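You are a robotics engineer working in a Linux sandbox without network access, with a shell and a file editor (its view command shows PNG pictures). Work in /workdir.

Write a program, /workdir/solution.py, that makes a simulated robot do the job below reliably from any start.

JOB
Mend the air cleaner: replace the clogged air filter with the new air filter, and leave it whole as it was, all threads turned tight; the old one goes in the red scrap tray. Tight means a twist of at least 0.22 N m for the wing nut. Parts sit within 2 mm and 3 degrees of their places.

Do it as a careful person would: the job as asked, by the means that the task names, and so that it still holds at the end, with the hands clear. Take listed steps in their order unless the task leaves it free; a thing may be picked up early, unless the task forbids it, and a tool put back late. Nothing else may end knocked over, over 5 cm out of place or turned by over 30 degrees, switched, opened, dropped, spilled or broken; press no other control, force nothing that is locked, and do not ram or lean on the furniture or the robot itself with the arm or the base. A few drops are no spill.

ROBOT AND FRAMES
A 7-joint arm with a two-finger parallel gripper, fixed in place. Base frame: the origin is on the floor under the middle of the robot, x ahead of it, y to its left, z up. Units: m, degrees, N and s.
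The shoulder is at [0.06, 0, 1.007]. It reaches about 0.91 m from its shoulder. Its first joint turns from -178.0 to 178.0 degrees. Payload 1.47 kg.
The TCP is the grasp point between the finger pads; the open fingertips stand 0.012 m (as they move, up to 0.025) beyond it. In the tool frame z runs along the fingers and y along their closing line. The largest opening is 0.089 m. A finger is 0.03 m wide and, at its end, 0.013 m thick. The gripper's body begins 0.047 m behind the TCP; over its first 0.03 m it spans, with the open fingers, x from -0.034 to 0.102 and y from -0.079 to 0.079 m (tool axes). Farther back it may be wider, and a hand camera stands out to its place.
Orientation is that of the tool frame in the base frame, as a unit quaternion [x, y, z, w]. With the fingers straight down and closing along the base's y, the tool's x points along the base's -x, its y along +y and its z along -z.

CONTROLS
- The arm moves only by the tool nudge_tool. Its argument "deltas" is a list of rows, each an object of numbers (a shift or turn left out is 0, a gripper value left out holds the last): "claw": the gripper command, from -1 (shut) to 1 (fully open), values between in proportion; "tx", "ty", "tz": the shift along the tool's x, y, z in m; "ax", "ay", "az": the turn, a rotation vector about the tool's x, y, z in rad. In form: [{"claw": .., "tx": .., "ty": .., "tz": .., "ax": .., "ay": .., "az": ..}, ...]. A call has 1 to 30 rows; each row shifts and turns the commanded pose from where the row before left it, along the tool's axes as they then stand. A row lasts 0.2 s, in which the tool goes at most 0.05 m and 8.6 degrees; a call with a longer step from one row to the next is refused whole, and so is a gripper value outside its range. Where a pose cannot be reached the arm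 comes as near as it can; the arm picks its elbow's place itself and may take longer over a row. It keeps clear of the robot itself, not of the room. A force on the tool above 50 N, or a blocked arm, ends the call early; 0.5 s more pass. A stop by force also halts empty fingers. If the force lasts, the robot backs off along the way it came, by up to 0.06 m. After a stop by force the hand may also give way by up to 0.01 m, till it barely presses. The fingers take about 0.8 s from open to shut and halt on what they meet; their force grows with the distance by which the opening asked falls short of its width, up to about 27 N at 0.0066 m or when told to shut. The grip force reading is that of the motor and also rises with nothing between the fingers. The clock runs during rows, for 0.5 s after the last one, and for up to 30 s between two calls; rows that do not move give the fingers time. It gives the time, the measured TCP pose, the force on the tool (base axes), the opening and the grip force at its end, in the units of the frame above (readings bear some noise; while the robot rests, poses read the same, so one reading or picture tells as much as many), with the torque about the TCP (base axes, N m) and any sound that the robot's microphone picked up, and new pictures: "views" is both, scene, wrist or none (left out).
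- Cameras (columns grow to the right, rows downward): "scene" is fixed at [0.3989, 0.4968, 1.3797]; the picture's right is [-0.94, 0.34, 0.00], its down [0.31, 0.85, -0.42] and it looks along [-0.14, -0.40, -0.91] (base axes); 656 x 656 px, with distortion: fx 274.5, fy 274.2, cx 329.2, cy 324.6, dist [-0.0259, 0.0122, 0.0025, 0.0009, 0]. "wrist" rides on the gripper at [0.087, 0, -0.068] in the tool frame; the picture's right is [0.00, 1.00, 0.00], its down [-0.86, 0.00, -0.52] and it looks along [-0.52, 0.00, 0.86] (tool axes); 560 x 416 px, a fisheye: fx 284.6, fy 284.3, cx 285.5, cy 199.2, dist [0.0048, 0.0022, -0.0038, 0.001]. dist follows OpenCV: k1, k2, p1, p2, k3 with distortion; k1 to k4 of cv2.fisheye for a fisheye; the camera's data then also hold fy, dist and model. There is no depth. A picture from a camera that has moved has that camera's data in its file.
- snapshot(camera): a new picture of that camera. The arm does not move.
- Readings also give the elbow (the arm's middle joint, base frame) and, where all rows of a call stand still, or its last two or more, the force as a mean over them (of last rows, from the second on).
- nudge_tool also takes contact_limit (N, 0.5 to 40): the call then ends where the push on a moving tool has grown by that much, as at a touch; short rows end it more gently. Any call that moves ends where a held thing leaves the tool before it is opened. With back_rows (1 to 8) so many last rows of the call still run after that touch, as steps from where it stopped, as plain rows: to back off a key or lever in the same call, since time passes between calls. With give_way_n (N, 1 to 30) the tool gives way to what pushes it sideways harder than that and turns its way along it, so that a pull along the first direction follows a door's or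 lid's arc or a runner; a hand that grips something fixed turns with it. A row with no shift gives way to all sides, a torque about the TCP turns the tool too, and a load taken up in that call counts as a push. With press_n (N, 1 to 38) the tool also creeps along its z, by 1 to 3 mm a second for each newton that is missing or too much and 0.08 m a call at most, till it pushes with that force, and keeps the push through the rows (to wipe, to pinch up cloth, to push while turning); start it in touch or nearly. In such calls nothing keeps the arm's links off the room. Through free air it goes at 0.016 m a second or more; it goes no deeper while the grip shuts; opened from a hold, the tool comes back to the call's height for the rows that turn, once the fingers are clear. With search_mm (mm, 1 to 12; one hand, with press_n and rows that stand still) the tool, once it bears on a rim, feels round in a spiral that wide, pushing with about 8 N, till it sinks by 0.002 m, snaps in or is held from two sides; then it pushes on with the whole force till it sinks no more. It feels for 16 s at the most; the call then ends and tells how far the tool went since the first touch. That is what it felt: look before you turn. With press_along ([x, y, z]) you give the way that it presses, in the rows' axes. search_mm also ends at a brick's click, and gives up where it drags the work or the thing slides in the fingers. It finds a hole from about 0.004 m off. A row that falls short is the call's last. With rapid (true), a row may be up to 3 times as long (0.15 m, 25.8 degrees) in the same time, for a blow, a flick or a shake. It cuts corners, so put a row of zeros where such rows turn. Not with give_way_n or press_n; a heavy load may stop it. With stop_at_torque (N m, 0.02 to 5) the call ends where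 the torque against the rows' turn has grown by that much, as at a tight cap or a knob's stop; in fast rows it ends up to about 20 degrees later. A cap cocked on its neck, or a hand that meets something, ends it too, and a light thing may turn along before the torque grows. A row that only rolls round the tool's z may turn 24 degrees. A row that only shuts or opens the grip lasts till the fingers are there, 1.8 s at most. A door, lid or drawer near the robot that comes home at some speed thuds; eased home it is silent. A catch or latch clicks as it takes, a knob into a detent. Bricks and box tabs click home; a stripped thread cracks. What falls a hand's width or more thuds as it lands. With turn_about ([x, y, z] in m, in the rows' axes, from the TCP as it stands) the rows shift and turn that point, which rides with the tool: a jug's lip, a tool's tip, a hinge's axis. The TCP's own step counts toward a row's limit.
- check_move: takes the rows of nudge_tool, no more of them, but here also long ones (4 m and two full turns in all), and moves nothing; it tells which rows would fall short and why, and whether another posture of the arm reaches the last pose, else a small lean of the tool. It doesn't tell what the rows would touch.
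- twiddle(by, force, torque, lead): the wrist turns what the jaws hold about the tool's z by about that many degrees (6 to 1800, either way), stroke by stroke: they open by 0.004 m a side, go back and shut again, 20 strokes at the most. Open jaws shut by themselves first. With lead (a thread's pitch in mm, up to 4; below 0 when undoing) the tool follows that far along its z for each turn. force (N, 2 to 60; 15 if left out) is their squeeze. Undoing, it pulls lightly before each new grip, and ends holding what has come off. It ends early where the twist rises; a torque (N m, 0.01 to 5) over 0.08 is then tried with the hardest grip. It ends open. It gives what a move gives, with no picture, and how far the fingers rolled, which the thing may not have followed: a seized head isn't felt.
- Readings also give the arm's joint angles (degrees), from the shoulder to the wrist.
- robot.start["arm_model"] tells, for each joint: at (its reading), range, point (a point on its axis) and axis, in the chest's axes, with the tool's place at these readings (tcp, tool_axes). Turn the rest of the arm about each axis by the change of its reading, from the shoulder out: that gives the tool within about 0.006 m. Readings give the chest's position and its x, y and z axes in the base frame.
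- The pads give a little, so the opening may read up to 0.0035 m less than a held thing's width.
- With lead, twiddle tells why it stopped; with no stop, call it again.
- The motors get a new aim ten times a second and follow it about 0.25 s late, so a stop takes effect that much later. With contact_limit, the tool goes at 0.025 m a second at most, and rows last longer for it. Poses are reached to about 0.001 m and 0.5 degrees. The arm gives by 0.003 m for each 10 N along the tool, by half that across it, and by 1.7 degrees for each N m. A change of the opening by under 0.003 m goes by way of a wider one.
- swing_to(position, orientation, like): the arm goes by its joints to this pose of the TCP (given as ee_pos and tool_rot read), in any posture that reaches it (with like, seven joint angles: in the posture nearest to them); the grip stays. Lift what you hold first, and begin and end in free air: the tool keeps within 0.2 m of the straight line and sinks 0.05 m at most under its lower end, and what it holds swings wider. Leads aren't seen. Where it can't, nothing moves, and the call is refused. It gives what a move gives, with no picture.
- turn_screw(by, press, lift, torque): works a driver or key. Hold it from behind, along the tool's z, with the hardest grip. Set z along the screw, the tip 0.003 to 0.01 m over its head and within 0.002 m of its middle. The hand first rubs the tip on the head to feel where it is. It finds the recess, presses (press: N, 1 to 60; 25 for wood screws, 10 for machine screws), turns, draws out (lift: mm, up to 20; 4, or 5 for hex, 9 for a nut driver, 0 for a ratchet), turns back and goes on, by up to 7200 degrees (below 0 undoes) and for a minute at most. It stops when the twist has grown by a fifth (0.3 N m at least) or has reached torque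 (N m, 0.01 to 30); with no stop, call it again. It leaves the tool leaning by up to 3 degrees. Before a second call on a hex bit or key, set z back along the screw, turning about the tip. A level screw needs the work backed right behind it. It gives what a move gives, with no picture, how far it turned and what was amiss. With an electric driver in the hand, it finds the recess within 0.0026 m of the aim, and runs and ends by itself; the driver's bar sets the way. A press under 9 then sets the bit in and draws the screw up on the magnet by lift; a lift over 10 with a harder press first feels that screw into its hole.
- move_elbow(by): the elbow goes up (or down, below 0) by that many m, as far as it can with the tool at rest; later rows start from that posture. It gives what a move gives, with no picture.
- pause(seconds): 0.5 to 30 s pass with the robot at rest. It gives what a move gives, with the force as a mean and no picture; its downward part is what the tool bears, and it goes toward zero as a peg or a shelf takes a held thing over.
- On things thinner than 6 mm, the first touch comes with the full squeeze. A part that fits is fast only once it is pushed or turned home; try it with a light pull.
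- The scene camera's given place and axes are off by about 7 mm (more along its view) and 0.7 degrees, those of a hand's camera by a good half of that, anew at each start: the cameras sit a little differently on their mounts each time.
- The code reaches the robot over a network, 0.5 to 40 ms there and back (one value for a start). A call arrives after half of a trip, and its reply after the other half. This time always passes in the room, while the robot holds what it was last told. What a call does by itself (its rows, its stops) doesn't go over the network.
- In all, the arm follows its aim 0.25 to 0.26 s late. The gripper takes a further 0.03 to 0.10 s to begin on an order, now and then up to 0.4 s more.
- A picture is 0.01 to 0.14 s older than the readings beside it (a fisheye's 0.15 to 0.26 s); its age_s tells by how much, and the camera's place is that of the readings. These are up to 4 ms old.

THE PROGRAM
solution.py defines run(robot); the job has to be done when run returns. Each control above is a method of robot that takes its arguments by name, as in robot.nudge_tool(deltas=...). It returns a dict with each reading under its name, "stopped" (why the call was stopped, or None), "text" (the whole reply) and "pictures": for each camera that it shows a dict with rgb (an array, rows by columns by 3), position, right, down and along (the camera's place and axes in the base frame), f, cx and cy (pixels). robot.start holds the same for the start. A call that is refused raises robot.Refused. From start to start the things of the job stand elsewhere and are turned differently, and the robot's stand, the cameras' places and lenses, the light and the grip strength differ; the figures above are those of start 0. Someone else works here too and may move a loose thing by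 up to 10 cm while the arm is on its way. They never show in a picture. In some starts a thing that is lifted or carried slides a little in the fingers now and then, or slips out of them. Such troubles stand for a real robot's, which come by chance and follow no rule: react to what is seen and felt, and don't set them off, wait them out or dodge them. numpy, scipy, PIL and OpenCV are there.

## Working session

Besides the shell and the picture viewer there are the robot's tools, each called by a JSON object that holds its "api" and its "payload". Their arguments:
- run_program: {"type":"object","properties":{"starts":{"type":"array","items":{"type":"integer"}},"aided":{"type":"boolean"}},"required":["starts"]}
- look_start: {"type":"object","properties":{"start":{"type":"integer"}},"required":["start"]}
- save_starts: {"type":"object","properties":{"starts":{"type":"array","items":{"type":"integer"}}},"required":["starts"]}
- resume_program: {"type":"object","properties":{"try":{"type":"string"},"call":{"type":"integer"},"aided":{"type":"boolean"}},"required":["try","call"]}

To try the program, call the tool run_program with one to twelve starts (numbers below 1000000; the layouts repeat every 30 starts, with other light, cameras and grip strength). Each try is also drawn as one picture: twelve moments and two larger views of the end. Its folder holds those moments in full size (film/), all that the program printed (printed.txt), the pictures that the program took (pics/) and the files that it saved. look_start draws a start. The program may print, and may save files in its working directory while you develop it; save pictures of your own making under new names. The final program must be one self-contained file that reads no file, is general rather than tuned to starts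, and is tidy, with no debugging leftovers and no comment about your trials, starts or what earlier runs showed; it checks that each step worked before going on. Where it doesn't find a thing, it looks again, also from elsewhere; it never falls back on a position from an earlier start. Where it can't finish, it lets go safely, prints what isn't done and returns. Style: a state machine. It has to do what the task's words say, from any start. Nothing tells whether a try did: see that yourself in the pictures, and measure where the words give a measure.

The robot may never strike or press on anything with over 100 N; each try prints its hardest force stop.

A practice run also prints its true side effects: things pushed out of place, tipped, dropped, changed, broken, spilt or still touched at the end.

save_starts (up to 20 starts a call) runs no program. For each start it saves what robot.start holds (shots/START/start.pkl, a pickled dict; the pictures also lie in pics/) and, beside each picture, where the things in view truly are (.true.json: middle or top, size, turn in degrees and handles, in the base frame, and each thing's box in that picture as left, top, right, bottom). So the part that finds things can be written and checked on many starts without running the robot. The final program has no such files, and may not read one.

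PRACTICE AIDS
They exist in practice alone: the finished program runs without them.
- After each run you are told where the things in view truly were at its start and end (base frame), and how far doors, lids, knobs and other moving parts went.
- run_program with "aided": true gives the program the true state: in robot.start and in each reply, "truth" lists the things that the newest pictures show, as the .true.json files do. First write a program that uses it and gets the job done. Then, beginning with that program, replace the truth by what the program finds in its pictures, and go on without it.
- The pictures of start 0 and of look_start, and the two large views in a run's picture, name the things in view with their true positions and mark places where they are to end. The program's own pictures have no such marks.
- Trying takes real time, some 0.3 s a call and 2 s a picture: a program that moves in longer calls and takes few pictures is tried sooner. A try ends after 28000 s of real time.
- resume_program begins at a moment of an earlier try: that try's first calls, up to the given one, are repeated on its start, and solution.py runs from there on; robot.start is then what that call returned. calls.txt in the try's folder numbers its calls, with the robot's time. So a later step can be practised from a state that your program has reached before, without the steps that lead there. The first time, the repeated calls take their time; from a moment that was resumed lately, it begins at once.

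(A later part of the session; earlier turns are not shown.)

```bash
cd /workdir; cat src/00_head.py src/10_geom.py src/15_fit.py src/17_parts.py
```

```text
"""Replace the air cleaner's clogged filter with the new one and close the cleaner again."""

from collections import Counter, defaultdict
from dataclasses import dataclass
from functools import cached_property
from itertools import combinations, product

import cv2
import numpy as np
from scipy import ndimage
from scipy.spatial.transform import Rotation

BENCH_Z = 0.74
TRAY_X, TRAY_Y, TRAY_H, TRAY_FLOOR = 0.0625, 0.08, 0.032, 0.744
PLATE_X, PLATE_Y, PLATE_H = 0.0755, 0.0645, 0.007
FILTER_R, FILTER_BORE, FILTER_H, CAP_H = 0.0292, 0.015, 0.07, 0.005
COVER_R, KNOB_R, ROOF_H, COVER_H = 0.052, 0.019, 0.040, 0.055
HUB_R, HUB_H, WING_R, WING_TIP_H, NUT_H = 0.0072, 0.0098, 0.0188, 0.014, 0.018
STUD_TOP, PITCH = 0.848, 0.001
TIGHT = 0.38
FULL_GAP = 0.089
CARRY_Z, NUT_CARRY_Z = 0.94, 0.905
LEAN_COST = 0.00001
# ---------------------------------------------------------------- geometry

UP = np.array([0.0, 0.0, 1.0])


def wrap(deg, period=360.0):
    return (deg + period / 2) % period - period / 2


def heading(deg):
    return np.array([np.cos(np.radians(deg)), np.sin(np.radians(deg)), 0.0])


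def azimuth(v):
    return float(np.degrees(np.arctan2(v[1], v[0])))


def turn(axis, deg):
    return Rotation.from_rotvec(np.asarray(axis, float) * np.radians(deg)).as_matrix()


def at(xy, z):
    return np.array([xy[0], xy[1], z], float)


def unit(v):
    return v / np.linalg.norm(v, axis=-1, keepdims=True)


def flat(a, b):
    return float(np.hypot(a[0] - b[0], a[1] - b[1]))


def down(az, lean=0.0):
    """Fingers down, the hand's camera toward azimuth az; lean tips the fingers toward that side."""
    x = heading(az)
    return np.column_stack([x, np.cross(-UP, x), -UP]) @ turn([0, 1, 0], lean)


def tips(gap):
    """How far the fingertips stand beyond the TCP."""
    return float(np.interp(gap, [0.0, 0.04, 0.06, FULL_GAP], [0.0245, 0.024, 0.021, 0.012]))


def ring(radius, z, n=48):
    """Points and tangents of a circle about the z axis."""
    t = np.linspace(0, 2 * np.pi, n, endpoint=False)
    return (np.column_stack([radius * np.cos(t), radius * np.sin(t), np.full(n, z)]),
            np.column_stack([-np.sin(t), np.cos(t), np.zeros(n)]))


class View:
    """A picture and its camera; mount is a correction (shift, rotation vector) in the camera's axes."""

    def __init__(self, picture, mount=None, fingers=()):
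        self.picture = picture
        self.rgb = np.asarray(picture["rgb"], np.float32)
        self.focal = np.array([picture["f"], picture.get("fy", picture["f"])], float)
        self.middle = np.array([picture["cx"], picture["cy"]], float)
        self.dist = np.asarray(picture.get("dist", np.zeros(5)), float)
        self.fisheye = picture.get("model") == "fisheye"
        self.given = Rotation.from_matrix(np.column_stack([picture[k] for k in ("right", "down", "along")])).as_matrix()
        self.fingers = list(fingers)
        self.marks = None
        self.remount(np.zeros(6) if mount is None else mount)

    def remount(self, mount):
        self.origin = np.asarray(self.picture["position"], float) + self.given @ mount[:3]
        self.axes = self.given @ Rotation.from_rotvec(mount[3:]).as_matrix()

    def project(self, points):
        q = (np.asarray(points, float) - self.origin) @ self.axes
        k = self.dist
        if self.fisheye:
            r = np.hypot(q[..., 0], q[..., 1]) + 1e-12
            t = np.minimum(np.arctan2(r, q[..., 2]), 1.6)
            s = t * t
            xy = q[..., :2] * (t * (1 + s * (k[0] + s * (k[1] + s * (k[2] + s * k[3])))) / r)[..., None]
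        else:
            a, b = np.moveaxis(np.clip(q[..., :2] / np.maximum(q[..., 2:], 1e-6), -3, 3), -1, 0)
            s = a * a + b * b
            g = 1 + s * (k[0] + s * (k[1] + s * k[4]))
            xy = np.stack([a * g + 2 * k[2] * a * b + k[3] * (s + 2 * a * a),
                           b * g + k[2] * (s + 2 * b * b) + 2 * k[3] * a * b], -1)
        return xy * self.focal + self.middle

    def shows(self, points, hiders=(), margin=2):
        """Which of the points lie in the picture, clear of the hand and of the hiders."""
        uv = self.project(points)
        seen = ((uv > margin) & (uv < np.array(self.rgb.shape[1::-1]) - 1 - margin)).all(-1)
        for solid in self.fingers + list(hiders):
            seen[seen] = ~covered(self, points[seen], solid)
        return seen

    def beside(self, solids):
        """An image that is zero where the solids show, and one elsewhere."""
        image = np.ones(self.rgb.shape[:2], np.uint8)
        for solid in solids:
            uv = self.project((solid[:, None] + solid).reshape(-1, 3) / 2)
            cv2.fillConvexPoly(image, cv2.convexHull(np.round(uv).astype(np.int32)), 0)
        return cv2.erode(image, np.ones((5, 5), np.uint8))

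    def sample(self, image, points):
        return pick(image, self.project(points))

    @cached_property
    def tint(self):
        """Red and blue against green, as logarithms, which shade leaves unchanged."""
        log = np.log(cv2.GaussianBlur(self.rgb, (0, 0), 0.8) + 8.0)
        return np.dstack([log[..., 0] - log[..., 1], log[..., 2] - log[..., 1]])

    @cached_property
    def red(self):
        """Red, also where strong light has washed it out."""
        return ramp(self.tint[..., 0] - 0.5 * np.abs(self.tint[..., 1]) + 0.2 * ramp(self.rgb[..., 0], 215, 245), 0.3, 0.5)

    @cached_property
    def blue(self):
        return ramp(self.tint[..., 1] - 0.5 * self.tint[..., 0], 0.13, 0.3)

    @cached_property
    def brass(self):
        """Yellow metal, with the small patches of glare on it."""
        yellow = ramp(-self.tint[..., 1], 0.27, 0.5) * ramp(-self.tint[..., 0], -0.55, -0.4)
        glare = ramp(self.rgb[..., 1], 190, 225)
        glare -= cv2.dilate(without_lines(glare, 15), disc(9))
        return np.maximum(yellow, glare * cv2.dilate(yellow, disc(25)))

    def blend(self, weights):
        """A mix of the channels over the brightness around."""
        around = cv2.GaussianBlur(self.rgb.mean(2), (0, 0), 6.0) + 10.0
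        return cv2.GaussianBlur(self.rgb @ np.float32(weights), (0, 0), 0.6) / around

    @cached_property
    def blueness(self):
        return self.blend([-0.6, -0.4, 1.0])

    @cached_property
    def warmth(self):
        return self.blend([0.7, 0.3, -1.0])

    @cached_property
    def redness(self):
        return self.blend([1.0, -0.8, -0.2])

    @cached_property
    def shades(self):
        """Brightness and blueness together, for edges between dull colours."""
        return np.dstack([self.blend([0.33, 0.33, 0.33]), 3 * self.blueness])

    @cached_property
    def dark(self):
        return ramp(-self.shades[..., 0], -0.75, -0.45)


def ramp(values, low, high):
    return np.clip((values - low) / (high - low), 0, 1).astype(np.float32)


def disc(width):
    return cv2.getStructuringElement(cv2.MORPH_ELLIPSE, (width, width))


def without_lines(image, width):
    return cv2.morphologyEx(image, cv2.MORPH_OPEN, disc(width))


def pick(image, uv):
    """Bilinear samples of an image at an array of pixel places; zero outside of it."""
    uv = np.asarray(uv, np.float32)
    count = uv.size // 2
    padded = np.zeros((-(-count // 1024) * 1024, 2), np.float32)
    padded[:count] = uv.reshape(-1, 2)
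    out = cv2.remap(image, padded.reshape(-1, 1024, 2), None, cv2.INTER_LINEAR)
    return out.reshape(-1, *image.shape[2:])[:count].reshape(uv.shape[:-1] + image.shape[2:])


class Grid:
    """A level grid of cells about a middle, with its columns along azimuth yaw."""

    def __init__(self, middle, half, cell, yaw=0.0):
        self.middle, self.cell, self.rot = at(middle, 0), cell, turn(UP, yaw)
        self.half = int(round(half / cell))
        steps = np.arange(-self.half, self.half + 1) * cell
        self.x, self.y = np.meshgrid(steps, steps)

    def points(self, z):
        return np.dstack([self.x, self.y, np.full_like(self.x, z)]) @ self.rot.T + self.middle

    def place(self, column, row, z):
        return self.rot @ [(column - self.half) * self.cell, (row - self.half) * self.cell, z] + self.middle

    def index(self, points):
        return ((np.asarray(points) - self.middle) @ self.rot)[..., :2] / self.cell + self.half


# ---------------------------------------------------------------- outlines

def box(x, y, z):
    return np.array([(a, b, c) for a in x for b in y for c in z], float)


def turned(*profile):
    """The corners of a round solid from its (radius, height) pairs."""
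    return np.vstack([ring(radius, z)[0] for radius, z in profile])


def hull(view, solid):
    """The corners of a convex solid that make its outline, and their places in a pinhole picture."""
    q = (solid - view.origin) @ view.axes
    xy = q[:, :2] / np.maximum(q[:, 2:], 1e-3)
    order = cv2.convexHull((xy * 1000).astype(np.float32), returnPoints=False)[:, 0]
    return solid[order], xy[order]


def covered(view, points, solid):
    q = (points - view.origin) @ view.axes
    xy = q[:, :2] / np.maximum(q[:, 2:], 1e-3)
    corners = hull(view, solid)[1]
    inward = (np.vstack([corners[1:], corners[:1]]) - corners)[:, ::-1] * [-1, 1]
    return (xy @ inward.T > (corners * inward).sum(1)).all(1)


def outline(view, solids, hiders=(), spacing=2.0):
    """Points and tangents of the outline of a group of convex solids, where no hider covers it."""
    points, tangents = [], []
    for solid in solids:
        corners = hull(view, solid)[0]
        corners = np.vstack([corners, corners[:1]])
        run = np.r_[0, np.cumsum(np.linalg.norm(np.diff(view.project(corners), axis=0), axis=1) + 1e-9)]
        stops = np.linspace(0, run[-1], int(np.clip(run[-1] / spacing, 8, 160)), endpoint=False) + 0.01
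        side = np.searchsorted(run, stops) - 1
        along = corners[side + 1] - corners[side]
        here = corners[side] + along * ((stops - run[side]) / np.diff(run)[side])[:, None]
        keep = np.ones(len(here), bool)
        for other in solids:
            keep &= other is solid or ~covered(view, here, other)
        points.append(here[keep])
        tangents.append(unit(along[keep]))
    points, tangents = np.vstack(points), np.vstack(tangents)
    keep = view.shows(points, hiders, 8)
    return points[keep], tangents[keep]


def across(view, points, tangents):
    """The pixels of outline points and the outward normals there."""
    uv = view.project(points)
    along = view.project(points + 1e-4 * tangents) - uv
    return uv, along[:, ::-1] * [1, -1] / (np.linalg.norm(along, axis=1, keepdims=True) + 1e-12)


def edge_marks(view, image, points, tangents, reach):
    """The steepest fall of the image across each outline point: pixel, outward normal, steepness.

    In an image of several channels any change counts as a fall.
    """
    uv, normal = across(view, points, tangents)
    along = normal[:, ::-1] * [-1, 1]
    steps = np.arange(-reach - 1.0, reach + 1.25, 0.5)
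    line = uv[:, None] + normal[:, None] * steps[:, None]
    profile = sum(pick(image, line + side * along[:, None]) for side in (-1, 0, 1)) / 3
    fall = profile[:, :-2] - profile[:, 2:]
    fall = np.linalg.norm(fall, axis=2) if fall.ndim == 3 else fall
    best = np.argmax((fall * (1 - 0.4 * (steps[1:-1] / (reach + 0.5)) ** 2))[:, 1:-1], 1) + 1
    before, peak, after = (fall[np.arange(len(best)), best + k] for k in (-1, 0, 1))
    shift = np.clip(0.5 * (before - after) / np.minimum(before - 2 * peak + after, -1e-6), -1, 1)
    return uv + normal * (steps[best + 1] + 0.5 * shift)[:, None], normal, np.maximum(peak, 0)


def fit(place, sights, guess, spread, reaches):
    """Fits the outlines of parts to their pictures; gives the values and the share of the outlines that agrees.

    sights are (view, part) pairs, a part being a tuple of traces; place(values, view, part) gives the part's turn and shift.
    """
    guess, spread = np.asarray(guess, float), np.asarray(spread, float)
    scaled = np.zeros(len(guess))

    def misses(scaled, marks):
        poses = [place(guess + scaled * spread, view, part) for view, part, *_ in marks]
        return np.concatenate([((view.project(local @ rot.T + shift) - uv) * normal).sum(1)
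                               for (rot, shift), (view, _, local, uv, normal, *_) in zip(poses, marks)])

    for reach in reaches:
        marks = []
        for view, part in sights:
            rot, shift = place(guess + scaled * spread, view, part)
            for trace in part:
                points, tangents = trace.seen(view, rot, shift)
                if len(points):
                    edges = edge_marks(view, getattr(view, trace.image), points, tangents, max(reach, int(2 * trace.slack)))
                    marks.append((view, part, (points - shift) @ rot, *edges, np.full(len(points), trace.slack)))
        if not marks:
            return guess, 0.0
        steepness, slack = np.hstack([mark[-2:] for mark in marks])
        miss, weight = misses(scaled, marks), np.minimum(steepness / 0.12, 1)
        slopes = np.column_stack([(misses(scaled + nudge, marks) - miss) / 1e-3 for nudge in 1e-3 * np.eye(len(guess))])
        step = np.zeros(len(guess))
        for _ in range(20):
            trusted = slopes.T * weight ** 2 / (1 + ((miss + slopes @ step) / max(reach / 4, 0.5)) ** 2)
            step = -np.linalg.solve(trusted @ slopes + np.eye(len(guess)), trusted @ miss + scaled)
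        scaled += step
    agrees = (np.abs(misses(scaled, marks)) < slack) & (weight > 0.35)
    return guess + scaled * spread, float(agrees.sum() / max(len(agrees), 30 * sum(len(part) for _, part in sights)))


@dataclass(eq=False)
class Trace:
    """The common outline of some convex solids, as it shows in one of a view's images."""

    image: str
    solids: list
    hiders: tuple = ()
    slack: float = 1.0          # by how many pixels the edge may be off

    def seen(self, view, rot, shift):
        solids, hiders = ([solid @ rot.T + shift for solid in group] for group in (self.solids, self.hiders))
        return outline(view, solids, hiders)


WING = np.array([(x, y, z) for y in (-0.00175, 0.00175)
                 for x, z in ((0.006, 0.0015), (0.0183, 0.011), (WING_R, 0.0168), (0.0136, NUT_H), (0.006, 0.0092))])
NUT_SOLIDS = [turned((HUB_R - 0.0002, 0), (HUB_R, HUB_H)), WING, WING * [-1, -1, 1]]
DOME = turned((COVER_R, 0), (COVER_R, 0.006), (0.048, 0.033), (0.0425, ROOF_H))
KNOB = turned((KNOB_R + 0.001, ROOF_H), (KNOB_R - 0.001, COVER_H))
PIPE = box((-0.016, 0.016), (0.04, 0.085), (0.005, 0.04))
HOUSING = [turned((0.055, 0.005), (0.055, 0.06), (0.046, 0.088)), turned((0.022, 0.088), (0.022, 0.121)), PIPE]
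TRAY = ([box((-TRAY_X, TRAY_X), (-TRAY_Y, TRAY_Y), (0, TRAY_FLOOR - BENCH_Z))]
        + [box((x, 0.95 * x), (-TRAY_Y, TRAY_Y), (0, TRAY_H)) for x in (-TRAY_X, TRAY_X)]
        + [box((-TRAY_X, TRAY_X), (y, 0.96 * y), (0, TRAY_H)) for y in (-TRAY_Y, TRAY_Y)])
RIM = box((-TRAY_X, TRAY_X), (-TRAY_Y, TRAY_Y), [TRAY_H])
SLAB = box((-PLATE_X, PLATE_X), (-PLATE_Y, PLATE_Y), (0, PLATE_H))
BASE = [SLAB, turned((0.054, 0), (0.054, 0.047)), PIPE, turned((0.003, 0), (0.003, STUD_TOP - BENCH_Z))]
BARREL = turned((FILTER_R, 0), (FILTER_R, FILTER_H))

PLATE = (Trace("blueness", [SLAB], HOUSING),)
TUB = (Trace("redness", [np.vstack([RIM, RIM * [0.955, 0.96, 0]])], slack=1.5),)
NUT = (Trace("warmth", NUT_SOLIDS),)
COVER = (Trace("shades", [DOME, KNOB], slack=1.7),
         Trace("shades", [turned((0.0425, ROOF_H))], [KNOB], slack=1.7),
         Trace("shades", [turned((KNOB_R - 0.001, COVER_H))], slack=1.7),
         Trace("shades", [turned((0.0035, COVER_H))], slack=1.7))
FILTER = (Trace("redness", [turned((FILTER_R, FILTER_H - CAP_H), (FILTER_R, FILTER_H))]),
          Trace("redness", [turned((FILTER_R, 0), (FILTER_R, CAP_H))], [turned((FILTER_R, CAP_H), (FILTER_R, FILTER_H))]))


@dataclass(eq=False)
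class Grip:
    """A way to hold a part. Leans are those of the hand against the part's axis."""

    width: float
    opening: float
    floor: float                # from the part's foot up to the fingertips
    leans: tuple = (0, 90)
    across: int = None          # the part's axis that the fingers close along, where it is not round
    misfit: float = 8.0         # how far the closing line may be off
    beside: float = 0.0         # from the fingers' middle to the part's axis
    corner: float = 0.009       # from the pad's middle to where a leaning pad takes the part

    def meeting(self, lean):
        """The height on the part's axis, and the point in the tool's axes, that come together."""
        sine, cosine = np.sin(np.radians(lean)), np.cos(np.radians(lean))
        aside, deeper = self.corner * np.clip(3.3 * sine, -1, 1), 0.006 * sine ** 2
        return (self.floor + (0.015 - abs(aside)) * abs(sine) + deeper * cosine,
                np.array([-aside, self.beside, tips(self.width) - deeper]))

    def offset(self, az, lean):
        """From the foot of a standing part to the TCP."""
        height, pad = self.meeting(lean)
        return height * UP - down(az, lean) @ pad


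@dataclass(eq=False)
class Kind:
    """A loose thing."""

    name: str
    solids: list
    traces: tuple = ()
    least: float = 0.0          # the share of its outline that must agree with a picture
    seat: float = 0.0           # the height of its foot on the cleaner
    rests: tuple = ()           # the tilts at which it lies still, each with its play and the cost of leaving it so
    grips: tuple = ()           # the first is the usual one

    @property
    def grip(self):
        return self.grips[0]

    @property
    def shape(self):
        return NUT_SOLIDS if self is WING_NUT else self.solids

    @cached_property
    def radius(self):
        return self.solids[0][:, 0].max()

    @cached_property
    def middle(self):
        return UP * np.vstack(self.solids)[:, 2].max() / 2

    def toll(self, upright, lean):
        """What it costs to let go of the part at one lean of the hand, if it is upright at another."""
        offs = [(abs(abs(upright - lean) - tilt), play, cost) for tilt, play, cost in self.rests]
        return LEAN_COST * lean ** 2 + min(cost + 0.0005 * off + 0.005 * max(off - play, 0) for off, play, cost in offs)


BY_WINGS = Grip(0.0035, 0.016, HUB_H + 0.0007, (0, 50), across=1, misfit=20, corner=0.0)
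BY_WING_TIPS = Grip(0.0035, 0.050, 0.007, (0, 180), across=0, misfit=25)
BY_KNOB = Grip(0.037, 0.060, ROOF_H + 0.0015)
BY_RIM = tuple(Grip(0.006, 0.034, bite, leans, beside=side * 0.05, corner=-0.009)
               for side in (-1, 1) for bite, leans in ((0.006, (120, 140)), (0.013, (140, 180))))
BY_BARREL = Grip(0.0567, 0.074, 0.042, (0, 120))
BY_ENDS = Grip(FILTER_H, FULL_GAP, FILTER_R)

WING_NUT = Kind("wing nut", [turned((WING_R, 0), (WING_R, NUT_H))], NUT, 0.65, 0.842,
                [(0, 33, 0), (90, 8, 0.15), (123, 12, 0.3), (180, 5, 0.45)], (BY_WINGS, BY_WING_TIPS))
LID = Kind("cover", [DOME, KNOB], COVER, 0.56, 0.787, [(0, 45, 0), (180, 20, 0.25)], (BY_KNOB, *BY_RIM))
NEW_FILTER = Kind("new filter", [BARREL], FILTER, 0.55, 0.754, [(0, 22, 0), (90, 5, 0.08)], (BY_BARREL,))
OLD_FILTER = Kind("clogged filter", [BARREL], FILTER, 0.45, 0.754, [(0, 45, 0), (90, 45, 0)], (BY_BARREL,))
SCRAP_TRAY = Kind("scrap tray", TRAY, TUB, 0.75)
```

```bash
cd /workdir; cat src/20_find.py src/25_fallen.py src/30_bench.py
```

```text
# ---------------------------------------------------------------- finding things

def peaks(view, votes, z, middle, half, cell, shape, yaws=(0.0,), count=3, apart=0.03):
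    """The best places of a flat shape at height z, as (score, place, yaw).

    votes is an image from 0 to 1; shape(x, y) gives masks, each with the weight of its mean vote.
    """
    grid, stencil = Grid(middle, half, cell), Grid((0, 0), 0.125, cell)
    points = grid.points(z)
    seen = view.shows(points).astype(np.float32)
    level = np.dstack([view.sample(votes, points) * seen, seen])

    def mean_vote(mask):
        total, share = cv2.split(cv2.filter2D(level, -1, mask / mask.sum(), borderType=cv2.BORDER_CONSTANT))
        return total / np.maximum(share, 0.5)

    scores = []
    for yaw in yaws:
        local = stencil.points(0.0) @ turn(UP, yaw)
        scores.append(sum(weight * mean_vote(mask) for weight, mask in shape(local[..., 0], local[..., 1])))
    best, which = np.max(scores, 0), np.argmax(scores, 0)
    found = []
    for _ in range(count):
        row, column = np.unravel_index(np.argmax(best), best.shape)
        found.append((float(best[row, column]), grid.place(column, row, BENCH_Z), float(yaws[which[row, column]])))
        best[np.hypot(grid.x - grid.x[row, column], grid.y - grid.y[row, column]) < apart] = -1
    return found


def tray_shape(x, y):
    out = np.maximum(abs(x) - TRAY_X, abs(y) - TRAY_Y)
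    return (1.0, out < 0), (-0.6, (out > 0.003) & (out < 0.02))


def plate_shape(x, y):
    out = np.maximum(abs(x) - PLATE_X, abs(y) - PLATE_Y)
    return (1.0, (out < 0) & (out > -0.015)), (-1.0, (out > 0) & (out < 0.015)), (-0.3, np.hypot(x, y) < 0.03)


def ring_shape(x, y):
    r = np.hypot(x, y)
    return (1.0, (r > FILTER_BORE) & (r < FILTER_R)), (-0.5, r < FILTER_BORE - 0.003), (-0.5, abs(r - FILTER_R - 0.005) < 0.004)


def hole_shape(x, y):
    r = np.hypot(x, y)
    return (1.0, r < 0.003), (-4.0, (r > 0.006) & (r < 0.015))


def nut_shape(x, y):
    r = np.hypot(x, y)
    wings = (r < WING_R) & (abs(y) < 0.003)
    return (0.8, r < HUB_R), (0.3, wings), (-1.0, (r > HUB_R + 0.005) & (r < WING_R) & (abs(y) > 0.006)), (-2.0, abs(r - WING_R - 0.009) < 0.004)


def find_trays(view, middle, half, count=1):
    return peaks(view, view.red, BENCH_Z + TRAY_H - 0.004, middle, half, 0.005, tray_shape, np.arange(0, 180, 6.0), count, 0.15)


def standing(z):
    return lambda values, view, part: (turn(UP, values[2]), at(values, z))


def best_standing(view, part, guesses, z, least):
    """Of the guesses (x, y, yaw), refined, the one whose outline agrees best, if by at least that share."""
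    fits = [fit(standing(z), [(view, part)], guess, [0.01, 0.01, 15], (8, 4, 2)) for guess in guesses]
    pose, agrees = max(fits, key=lambda f: f[1], default=(None, 0.0))
    return pose if agrees >= least else None


def find_cleaner(view, tray):
    """The cleaner's place and yaw, with its plate's long side toward the tray."""
    spots = peaks(view, view.blue, BENCH_Z + PLATE_H, tray, 0.4, 0.003, plate_shape, np.arange(0, 180, 4.0), 20)
    spots = [(place, yaw, azimuth(tray - place)) for _, place, yaw in spots if 0.12 < flat(place, tray) < 0.34][:6]
    guesses = [[*place[:2], toward + wrap(yaw + side - toward, 180)] for place, yaw, toward in spots for side in (0, 90)]
    return best_standing(view, PLATE, guesses, BENCH_Z, 0.5)


def find_part(kind, view, bench, around, half):
    """The place and yaw of a thing that stands on the bench near a point, or None."""
    if kind is SCRAP_TRAY:
        score, place, yaw = find_trays(view, around, half)[0]
        whole = score > 0.8 and view.shows(RIM @ turn(UP, yaw).T + place).sum() >= 3
        return best_standing(view, kind.traces, [[place[0], place[1], yaw]], BENCH_Z, kind.least) if whole else None
    if kind is WING_NUT:
        spots = peaks(view, view.brass, BENCH_Z + HUB_H, around, half, 0.002, nut_shape, np.arange(0, 180, 15.0), 4)
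    elif kind is LID:
        spots = peaks(view, view.dark, BENCH_Z + COVER_H, around, half, 0.0015, hole_shape, count=5)
    else:
        spots = peaks(view, view.red, BENCH_Z + FILTER_H, around, half, 0.002, ring_shape)
    guesses = [[place[0], place[1], yaw] for score, place, yaw in spots if score > 0.25 and bench.holds(place)]
    return best_standing(view, kind.traces, guesses, BENCH_Z, kind.least)


def find_standing(kind, views, bench, around):
    """The place and yaw of a part that stands on the bench, if two of the views agree on it."""
    poses = [find_part(kind, view, bench, around, 0.2) for view in views]
    return next((a for a, b in combinations([pose for pose in poses if pose is not None], 2) if flat(a, b) < 0.004), None)


def find_on_axis(kind, view, axis):
    """The height and the yaw at which a part shows on the cleaner's axis, or None."""
    def place(values, *_):
        return turn(UP, values[1]), at(axis + values[2] * view.axes[:, 0], values[0])

    starts = product([0.003], range(0, 180, 30)) if kind is WING_NUT else product((0, 0.008, 0.018), [0])
    traces = kind.traces[:1] if kind.traces is FILTER else kind.traces
    fits = [fit(place, [(view, traces)], [kind.seat + up, yaw, 0], [0.004, 15, 0.0005], (8, 4, 2)) for up, yaw in starts]
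    values, agrees = max(fits, key=lambda f: f[1])
    return values[:2] if agrees > 0.5 and abs(values[2]) < 0.002 else None


def blobs(views, bench, around, radius, count=3):
    """The places in space where the views agree best on a marked patch of about that radius."""
    grid = Grid(around, 0.35, 0.005)
    ground = grid.points(BENCH_Z)
    ground = ground[bench.holds(ground) & (pick(np.float32(bench.strangers()), bench.grid.index(ground)) < 0.5)]
    points = (ground + np.arange(0.005, 0.15, 0.005)[:, None, None] * UP).reshape(-1, 3)
    score = np.zeros(len(points))
    for view in views:
        size = view.focal[0] * radius / 0.3
        patch = cv2.GaussianBlur(view.marks, (0, 0), 0.6 * size) - cv2.GaussianBlur(view.marks, (0, 0), 1.5 * size)
        score += np.sqrt(np.maximum(view.sample(patch, points), 0))
    score /= 1 + (np.linalg.norm((points - around)[:, :2], axis=1) / 0.3) ** 2
    found = []
    for _ in range(count):
        found.append(points[np.argmax(score)])
        score[np.linalg.norm(points - found[-1], axis=1) < radius + 0.02] = 0
    return found


def attitudes(kind):
    """Turns that cover the ways in which a part can lie."""
    tilts = (0, 45, 90) if kind.traces is FILTER else (0, 45, 90, 135, 180)
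    spins = (0, 45, 90, 135) if kind is WING_NUT else (0,)
    return [turn(heading(az), tilt) @ turn(UP, spin)
            for tilt in tilts for az in (range(0, 360, 45) if tilt % 180 else (0,)) for spin in spins]


def squared(rot):
    """The nearest turn that leaves a part's axis plumb or level."""
    tilt = np.degrees(np.arccos(np.clip(rot[2, 2], -1, 1)))
    return turn(heading(azimuth(rot[:, 2]) + 90), -wrap(tilt, 90)) @ rot


def likeness(kind, views, rot, middle):
    """How well the marks fill the part's outline in that pose and end at it. One of several views may be blocked."""
    total = shown = 0.0
    for view in views:
        points, tangents = Trace("marks", kind.shape).seen(view, rot, middle - rot @ kind.middle)
        if len(points) > 8:
            uv, normal = across(view, points, tangents)
            depth = np.array([1.0, 2.0, 4.0])[:, None, None] * normal
            total += (pick(view.marks, uv - depth) - pick(view.marks, uv + depth)).sum() / (3 * max(len(points), 30))
            shown += min(len(points) / 30, 1)
    return total / max(shown, 0.75 * len(views))


def find_fallen(kind, views, bench, around):
    """The turn and the foot of a part that lies anyhow near a point, and how well they match the views."""
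    for view in views:
        bench.mark(kind, view)
    sights = [(view, (Trace("marks", kind.shape),)) for view in views]

    def lowered(rot, middle):
        return rot, at(middle, BENCH_Z - (body @ rot[2]).min())

    def refined(rot, middle, reaches, on_bench=False, tilting=0.4):
        def pose(values):
            free = Rotation.from_rotvec(values[3:]).as_matrix() @ rot, values[:3]
            return lowered(*free) if on_bench else free

        def place(values, *_):
            turned_to, middle = pose(values)
            return turned_to, middle - turned_to @ kind.middle

        return pose(fit(place, sights, [*middle, 0, 0, 0], [0.01] * 3 + [tilting, tilting, 0.4], reaches)[0])

    def merit(rot, middle):
        corners = body @ rot.T + middle
        unborne = abs(min(max(room(corners).min(), 0), corners[:, 2].min() - BENCH_Z))
        on_one_wing = max(abs(rot[2, 0]) - 0.3, 0) if kind is WING_NUT else 0.0
        return likeness(kind, views, rot, middle) - 8 * unborne - 0.2 * on_one_wing

    def ranked(poses, count):
        return sorted(poses, key=lambda pose: -merit(*pose))[:count]

    room, body = bench.room(bench.footprints(bench.solids(kind))), np.vstack(kind.shape) - kind.middle
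    radius, reach = (0.01, 5) if kind is WING_NUT else (kind.radius, 12)
    poses = []
    for middle in blobs(views, bench, around, radius):
        poses += ranked([(rot, middle) for rot in attitudes(kind)], 10)
        poses += ranked([lowered(rot, middle) for rot in attitudes(kind)], 4)
    poses = ranked([refined(*pose, (reach, reach, reach / 2)) for pose in poses], 5)
    free = ranked([refined(*pose, (reach / 2, 3, 2), on_bench) for pose in poses for on_bench in (False, True)], 1)[0]
    level = refined(squared(free[0]), free[1], (reach / 2, 3, 2), True, tilting=0.0)
    rot, middle = level if level[0][:, 2] @ free[0][:, 2] > 0.94 and merit(*level) > merit(*free) - 0.05 else free
    return rot, middle - rot @ kind.middle, merit(rot, middle)


# ---------------------------------------------------------------- the bench

class Bench:
    """A chart of the bench around the cleaner: where it is bare, and what stands in the hand's way."""

    CELL = 0.005
    BOARD_SLOPE, BOARD_H, BOARD_BACK, STRANGER_H = 2.0, 0.27, 0.36, 0.135

    def __init__(self, axis, yaw):
        self.grid = Grid(axis, 0.48, self.CELL, yaw)
        self.points = self.grid.points(BENCH_Z)
        self.like, self.unlike = np.zeros((2, *self.grid.x.shape))
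        self.things = {}

    def put(self, name, solids, pose):
        self.things[name] = [solid @ turn(UP, pose[2]).T + at(pose, BENCH_Z) for solid in solids]

    def solids(self, but=None):
        return [solid for name, solids in self.things.items() if name != but for solid in solids]

    def tint(self, view):
        """The picture's tint and its brightness as a third channel, counted from those of the bench."""
        x, y = self.grid.x, self.grid.y
        known = self.bare() if self.like.any() else (np.hypot(x, y) < 0.14) & (y < 0.06)
        points = self.points[known]
        points = points[view.shows(points, self.solids())]
        tint = np.dstack([view.tint, np.log(view.rgb[..., 1] + 8.0)])
        usual = np.median(view.sample(tint, points) if len(points) else tint.reshape(-1, 3), 0)
        return cv2.GaussianBlur(tint, (0, 0), 1.5) - usual

    def mark(self, kind, view):
        """Gives the view an image of the patches that have the colour of a part."""
        red, blue, light = np.moveaxis(self.tint(view), -1, 0)
        if kind is WING_NUT:
            view.marks = view.brass * view.beside(self.things.get(NEW_FILTER, []))
        elif kind is NEW_FILTER:
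            view.marks = np.maximum(view.brass, view.red * view.beside(self.things[SCRAP_TRAY])) * ramp(light, -1.0, -0.6)
        elif kind is OLD_FILTER:
            brown = ramp(red, 0.08, 0.16) * ramp(-red, -0.8, -0.65) * ramp(blue, -0.45, -0.3) * ramp(0.6 * red - light, 0.22, 0.45)
            view.marks = without_lines(brown, 5)
        else:
            grey = ramp(blue, 0.025, 0.06) * ramp(-blue, -0.3, -0.2) * ramp(-red, -0.14, -0.08) * ramp(light, -1.0, -0.7)
            view.marks = without_lines(grey, 9)

    def chart(self, views):
        tints = [self.tint(view) for view in views]
        self.like, self.unlike = np.zeros((2, *self.grid.x.shape))
        for view, tint in zip(views, tints):
            seen = view.shows(self.points, self.solids())
            seen &= np.linalg.norm(view.project(self.points) - view.middle, axis=-1) < 0.95 * view.focal[0]
            red, blue, _ = np.moveaxis(view.sample(tint, self.points), -1, 0)
            like = (abs(red + 0.8 * blue) < 0.04 + 0.1 * np.maximum(red - blue, 0)) & (abs(red - blue - 0.12) < 0.2)
            self.like += seen & like
            self.unlike += seen & ~like

    def bare(self):
        bare = ndimage.median_filter(self.like > 0.7 * self.unlike, 3)
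        labels = ndimage.label(ndimage.binary_opening(bare, iterations=2))[0]
        return ndimage.binary_propagation(labels == np.argmax(np.bincount(labels[labels > 0])), mask=bare)

    def top(self):
        """The cells of the bench's top, bare or not."""
        cells = np.argwhere(self.bare())[:, ::-1].astype(np.int32)
        return cv2.fillConvexPoly(np.zeros(self.like.shape, np.uint8), cv2.convexHull(cells), 1) > 0

    def holds(self, places):
        """Whether places lie over the open bench, the cleaner or the tray."""
        own = self.bare() | (self.footprints(self.solids()) > 0)
        near = ndimage.distance_transform_edt(~own) * self.CELL < 0.045
        return pick((near & self.top()).astype(np.float32), self.grid.index(places)) > 0.5

    def footprints(self, solids):
        heights = np.zeros(self.like.shape)
        for solid in solids:
            corners = cv2.convexHull(np.round(self.grid.index(solid) * 16).astype(np.int32))
            mask = cv2.fillConvexPoly(np.zeros(heights.shape, np.uint8), corners, 1, shift=4)
            heights = np.maximum(heights, mask * (solid[:, 2].max() - BENCH_Z))
        return heights

    def unknown(self):
        return ndimage.binary_opening((self.unlike > 0) & ~self.bare(), iterations=2)

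    def strangers(self):
        """The cells around things on the bench that belong to other work."""
        return ndimage.binary_dilation(self.unknown() & self.top() & (self.grid.x < -0.3), iterations=5)

    def heights(self, but=None):
        """How high things stand in each cell. Unknown ground behind the cleaner counts as a leaning board."""
        behind = self.unknown() & (self.grid.y > 0.07) & (self.grid.y < self.BOARD_BACK)
        board = behind * np.minimum(np.cumsum(behind, 0) * self.CELL * self.BOARD_SLOPE, self.BOARD_H)
        return np.maximum.reduce([board, self.strangers() * self.STRANGER_H, self.footprints(self.solids(but))])

    def room(self, heights):
        """A function that gives the distance of points from things of these heights; inside of one it is below zero."""
        free = (np.arange(70) + 0.5) * self.CELL > heights[..., None]
        distance = np.where(free, ndimage.distance_transform_edt(free) - 0.5, 0.5 - ndimage.distance_transform_cdt(~free)) * self.CELL

        def measure(points):
            cells = np.concatenate([self.grid.index(points)[..., ::-1], (points[..., 2:] - BENCH_Z) / self.CELL - 0.5], -1)
            return ndimage.map_coordinates(distance, np.moveaxis(cells, -1, 0), order=1, mode="nearest")
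        return measure

    def room_at(self, place, heights):
        """As room, but the tray's thin walls count as thick on the side away from a place."""
        walls, middle = self.footprints(self.things[SCRAP_TRAY]), tuple(self.grid.index(place))
        stretches = (cv2.getRotationMatrix2D(middle, 0, scale) for scale in np.arange(1, 3, 0.05))
        return self.room(np.maximum.reduce([heights] + [cv2.warpAffine(walls, s, walls.shape, flags=cv2.INTER_NEAREST) for s in stretches]))

    def front(self):
        """How far the bench reaches out in front of the cleaner; the floor beyond it can be of a like colour."""
        rows = self.grid.y[:, 0]
        beyond = (rows < -PLATE_Y) & (self.unknown()[:, abs(self.grid.x[0]) < 0.2].mean(1) > 0.35)
        return -rows[beyond].max(initial=rows[0])

    def free_spots(self, radius, but=None):
        """Places where a disc of that radius stands on bare bench, and the margin around it at each."""
        free = self.bare() & (self.heights(but) == 0) & (self.grid.y > -self.front())
        margin = (ndimage.distance_transform_edt(free) - 0.5) * self.CELL - radius
        near = (np.hypot(self.grid.x, self.grid.y) < 0.3) & (self.grid.y < 0.08)
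        chosen = ((margin > 0.003) & near)[::2, ::2]
        return self.points[::2, ::2][chosen], margin[::2, ::2][chosen]
```

```bash
cd /workdir; cat src/50_arm.py; cat dev/wrap.py
```

```text
# ---------------------------------------------------------------- the arm

WRIST_BACK, WRIST_SIDE = 0.247, 0.076
UPPER_ARM, FOREARM, FOREARM_R, ELBOW_BULGE = 0.298, 0.351, 0.05, 0.045
EASY_SPAN, FULL_SPAN = 0.620, 0.634
MAX_ROLL = 145.0


class Trouble(Exception):
    """A step did not work as planned."""


class Slip(Trouble):
    """A held part has left the fingers."""


PALM = np.vstack([box(np.linspace(-0.034, 0.102, 7), np.linspace(-0.079, 0.079, 7), [-0.047]),
                  box([0.12], (-0.03, 0.03), [-0.06]), box([-0.034], np.linspace(-0.06, 0.06, 5), [-0.075])])
CUFF, CUFF_R = box([0], [0], np.linspace(-0.12, -0.245, 6)), 0.06


def palm_room(room, tcps, hand):
    """How far the hand's body, so turned, stays from things with the TCP at each of these points."""
    palm, cuff = (room(tcps[:, None] + points @ hand.T).min(1) for points in (PALM, CUFF))
    return np.minimum(palm, cuff - CUFF_R)


def finger_points(gap):
    """Points on the open fingers, in the tool's axes."""
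    return np.vstack([box(np.linspace(-0.015, 0.015, 5), (-gap / 2 - out, gap / 2 + out), [z])
                      for out, z in ((0.0, tips(gap)), (0.007, tips(gap)), (0.013, tips(gap)), (0.018, 0.0), (0.04, -0.025))])


class Arm:
    """Moves given as a point, the azimuth of the camera's side of the hand, and a lean toward that side."""

    def __init__(self, robot):
        self.robot = robot
        self.now = robot.start
        self.mount = np.zeros(6)
        self.shoulder = np.array(robot.start["chest position"]) + robot.start["arm_model"]["point"][1]

    @property
    def pos(self):
        return np.array(self.now["ee_pos"], float)

    @property
    def rot(self):
        return Rotation.from_quat(self.now["tool_rot"]).as_matrix()

    @property
    def az(self):
        return azimuth(self.rot[:, 1]) + 90.0

    @property
    def lean(self):
        return float(np.degrees(np.arcsin(self.rot[2, 0])))

    @property
    def gap(self):
        return self.now["finger_gap"]

    def bearing(self, point):
        v = np.asarray(point)[..., :2] - self.shoulder[:2]
        return np.degrees(np.arctan2(v[..., 1], v[..., 0]))

    def roll_at(self, point, az):
        """About the reading of the last joint in this pose."""
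        return wrap(self.bearing(point) - az)

    def wrist(self, point, az, lean):
        """Where the wrist is in this pose."""
        axis = down(az, lean)[:, 2]
        v = self.shoulder - point
        return point - WRIST_BACK * axis + WRIST_SIDE * unit(v - (v @ axis)[..., None] * axis)

    def span(self, point, az, lean):
        return np.linalg.norm(self.wrist(point, az, lean) - self.shoulder, axis=-1)

    def reaches(self, point, az, lean):
        return (abs(self.roll_at(point, az)) <= MAX_ROLL) & (self.span(point, az, lean) <= EASY_SPAN)

    def links(self, point, az, lean):
        """Points along the forearm in this pose, with the elbow up, and under the bulge of the elbow."""
        wrist = self.wrist(point, az, lean)
        back, span = unit(self.shoulder - wrist), self.span(point, az, lean)[..., None]
        cosine = np.clip((FOREARM ** 2 + span ** 2 - UPPER_ARM ** 2) / (2 * FOREARM * span), -1, 1)
        elbow = wrist + FOREARM * (cosine * back + np.sqrt(1 - cosine ** 2) * unit(UP - back[..., 2:] * back))
        return np.stack([wrist + part * (elbow - wrist) for part in np.linspace(0, 0.75, 7)]
                        + [elbow + part * (self.shoulder - elbow) - ELBOW_BULGE * UP for part in (0, 0.2)], -2)

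    def least_lean(self, point, az):
        leans = sorted(np.arange(-30.0, 31.0, 2.0), key=abs)
        return min(leans, key=lambda lean: max(self.span(point, az, lean), FULL_SPAN))

    def within_reach(self, point, az, lean):
        """The point, drawn toward the shoulder as far as the arm needs."""
        for _ in range(100):
            if self.span(point, az, lean) <= FULL_SPAN:
                break
            point = point - 0.003 * heading(self.bearing(point))
        return point

    def call(self, control, **arguments):
        self.now = getattr(self.robot, control)(**arguments)
        return self.now["stopped"]

    def rows(self, rows, **options):
        for first in range(0, len(rows), 30):
            stopped = self.call("nudge_tool", deltas=rows[first:first + 30], **options)
            if stopped and "left the tool" in stopped:
                raise Slip("a part slipped out of the fingers")
            if stopped:
                return stopped
        return None

    def turn_to(self, point, az):
        """The change of azimuth to this pose that keeps the last joint in its range."""
        roll = self.roll_at(self.pos, self.az)
        roll += 360 * round((self.now["joint angles"][6] - roll) / 360)
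        if abs(wrap(az - self.az)) < 8:
            return wrap(az - self.az)
        return wrap(self.bearing(point) - self.bearing(self.pos)) - (self.roll_at(point, az) - roll)

    def line(self, point, az, lean, step):
        start, az0, lean0, change = self.pos, self.az, self.lean, self.turn_to(point, az)
        count = int(max(np.linalg.norm(point - start) / step, np.hypot(change, lean - lean0) / 7.5)) + 1
        rows, here, rot = [], start, self.rot
        for part in np.arange(1, count + 1) / count:
            there, angles = start + (point - start) * part, (az0 + change * part, lean0 + (lean - lean0) * part)
            if part < 1 and np.hypot(change, lean - lean0) > 10:
                there = self.within_reach(there, *angles)
            aim = down(*angles)
            values = np.r_[rot.T @ (there - here), Rotation.from_matrix(rot.T @ aim).as_rotvec()]
            rows.append(dict(zip(("tx", "ty", "tz", "ax", "ay", "az"), map(float, values))))
            here, rot = there, aim
        return rows

    def go(self, point, az=None, lean=None, step=0.03):
        """Goes in a straight line through free air."""
        az, lean = self.az if az is None else az, self.lean if lean is None else lean
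        for _ in range(2):
            stopped = self.rows(self.line(point, az, lean, step) + [{}] * 2)
            if stopped:
                raise Trouble(stopped)
            if np.linalg.norm(self.pos - point) < 0.006 and abs(wrap(self.az - az)) < 3:
                return
        raise Trouble("the arm fell short of its aim")

    def settle(self, point, az, lean, within=0.0006):
        """Goes to a pose nearby and takes up the play of the joints with small shifts."""
        if np.linalg.norm(self.pos - point) > 0.002 or max(abs(wrap(self.az - az)), abs(self.lean - lean)) > 0.7:
            self.go(point, az, lean)
        for _ in range(4):
            if flat(self.pos, point) < within and abs(self.pos[2] - point[2]) < within + 0.0003:
                return
            shift = 0.6 * self.rot.T @ (point - self.pos)
            self.rows([dict(zip(("tx", "ty", "tz"), map(float, shift))), {}, {}])

    def feel(self, point, az, lean, force, step=0.002):
        """Goes slowly toward a point and tells whether it met something on the way."""
        return bool(self.rows(self.line(point, az, lean, step), contact_limit=force))

    def roll(self, deg, step=22.5, **options):
        """Rolls the hand, clockwise from above."""
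        count = int(np.ceil(abs(deg) / step))
        return self.rows([{"az": float(np.radians(deg) / count)}] * count + [{}], **options)

    def swing(self, point, az, lean):
        """Goes by the joints into a posture with the elbow up."""
        like = [self.bearing(point), 10, 0, 85, 0, 85, self.roll_at(point, az)]
        stopped = self.call("swing_to", position=[float(v) for v in point], like=[float(v) for v in like],
                            orientation=[float(v) for v in Rotation.from_matrix(down(az, lean)).as_quat()])
        if stopped:
            raise Trouble(stopped)

    def unwind(self):
        """If a steep lean has left the wrist turned over, goes up to swing back into the usual posture."""
        if abs(wrap(self.now["joint angles"][6] - self.roll_at(self.pos, self.az))) > 70:
            start, az, lean = self.pos, self.az, self.lean
            high = self.within_reach(at(start, 1.10) - 0.08 * heading(self.bearing(start)), az, lean)
            self.rows(self.line(high, az, lean, 0.03))
            self.swing(high, az, lean)
            self.go(start, az, lean)

    def open(self, gap):
        self.rows([{"claw": 2 * gap / FULL_GAP - 1}, {}])

    def shut(self):
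        self.rows([{"claw": -1.0}, {}, {}])

    def weight(self):
        """The mean downward force on the tool at rest."""
        self.call("pause", seconds=0.5)
        return -self.now.get("mean force", self.now["contact_force"])[2]

    def twist(self):
        """The mean torque against a clockwise roll."""
        readings = []
        for _ in range(4):
            self.call("pause", seconds=0.5)
            readings.append(self.now["ft_torque"][2])
        return float(np.mean(readings))

    def look(self):
        """A picture of the hand's camera, taken once the arm is at rest."""
        self.call("nudge_tool", deltas=[{}], views="wrist")
        half = self.gap / 2
        hand = [box((-0.04, 0.05), (-0.08, 0.08), (-0.06, -0.047))]
        for side in (-1, 1):
            hand.append(box((-0.016, 0.016), (side * (half - 0.001), side * (half + 0.016)), (-0.03, tips(self.gap) + 0.001)))
            hand.append(box((-0.02, 0.02), (side * (half + 0.004), side * (half + 0.04)), (-0.047, -0.018)))
        return View(self.now["pictures"]["wrist"], self.mount, [solid @ self.rot.T + self.pos for solid in hand])


# ---- development logging
import pickle as _pk, traceback as _tb, inspect as _ins, time as _time
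_log=open('log.txt','w'); _views=[]; _n=[0]; _truth={}
def _say(*a): print(*a,file=_log,flush=True)
def _f(v,k=1e3,d=1): return '['+' '.join(f'{x*k:.{d}f}' for x in v)+']'
def _stack(): return '/'.join(f.function for f in _ins.stack(0)[2:12][::-1] if f.function not in('run','rows','call','<module>','_call','_run_code','_run_module_code','run_path','_run_module_as_main','_look','_fit','<listcomp>','_lift2','_rel2','_carry2'))
_c=Arm.call
def _call(self,control,**k):
    r=_c(self,control,**k); n=self.now; _n[0]+=1
    d=k.get('deltas'); o={a:b for a,b in k.items() if a not in('deltas','position','orientation','like')}
    _say(f"{_n[0]+1} t={n['t']} {_stack()} {len(d) if d else control} {o or ''} p={_f(self.pos)} az={wrap(self.az):.1f} L={self.lean:.1f} gap={self.gap*1e3:.1f} ff={n['finger_force']} F={_f(n.get('mean force',n['contact_force']),1)} Tz={n['ft_torque'][2]} q3={n['joint angles'][2]:.0f} q7={n['joint angles'][6]:.0f}",('STOP '+r[:90]) if r else '', ('HEARD '+str(n['heard'])) if n.get('heard') else '')
    if n.get('truth') and k.get('views'):
        for t in n['truth']:
            if t['name'] in('wing nut','air cleaner cover','new air filter','clogged air filter','red scrap tray'):
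                s=(tuple(t['centre']),t['yaw'],t['tilt'])
                rel=self.rot.T@(np.array(t['centre'])-self.pos); held=np.linalg.norm(rel)<.05 and n['finger_force']>5
                if _truth.get(t['name'])!=s: _truth[t['name']]=s; _say('   HELD' if held else '   TRUE',t['name'],_f(rel) if held else _f(t['centre'],d=0),'yaw',t['yaw'],'tilt',t['tilt'])
    return r
Arm.call=_call
_l=Arm.look
def _look(self):
    v=_l(self); _views.append(dict(call=_n[0]+1,where=_stack(),picture=v.picture,fingers=v.fingers,mount=self.mount,pos=self.pos,rot=self.rot,gap=self.gap,truth=self.now.get('truth'))); return v
Arm.look=_look
_fit0=fit
def fit(place,sights,guess,spread,reaches):
    x,q=_fit0(place,sights,guess,spread,reaches)
    if q>.3 and 'find_fallen' not in _stack(): _say('   fit','/'.join(_stack().split('/')[-2:]),np.round(x,4).tolist(),round(q,2))
    return x,q
_ff=find_fallen
def find_fallen(kind,views,bench,around):
    r=_ff(kind,views,bench,around); c=r[1]+r[0]@kind.middle
    for d in _views[-3:]: d['drop']=(kind.name,around,{getattr(k,'name',k):s for k,s in bench.things.items()})
    _say('   FOUND',kind.name,_f(c,d=0),'tilt',round(np.degrees(np.arccos(np.clip(r[0][2,2],-1,1)))),'toward',round(azimuth(r[0][:,2])),'merit',round(r[2],2),'from axis',round(flat(c,bench.grid.middle)*1e3)); return r
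_lift=Handler.lift
def _lift2(self):
    h=self.hold
    if h.fallen: _say('   RESCUE',h.kind.name,'grip',(h.kind.grips+(BY_ENDS,)).index(h.grip),'against',round(h.lean),'lean',round(self.arm.lean),'gap',round(self.arm.gap*1e3,1))
    return _lift(self)
Handler.lift=_lift2
_rel=Handler.release
def _rel2(self):
    if self.hold.fallen: _say('   LETGO lean',round(self.arm.lean),'of',round(self.hold.lean))
    return _rel(self)
Handler.release=_rel2
_print=print
def print(*a,**k):
    if 'file' not in k: _say('   PRINT',*a)
    if 'file' in k or not ('test drop' in a[0]): _print(*a,**k)
def run(robot):
    job=Job(robot)
    try: job.run()
    except Exception: _say(_tb.format_exc()); print(_tb.format_exc()[-400:])
    finally:
        for v in _views: v['picture']={k:x for k,x in v['picture'].items() if k!='rgb'}
        _pk.dump(dict(views=_views,cleaner=job.cleaner,mount=job.arm.mount,bench=job.hands and (job.hands.bench.like,job.hands.bench.unlike)),open('log.pkl','wb'))
```

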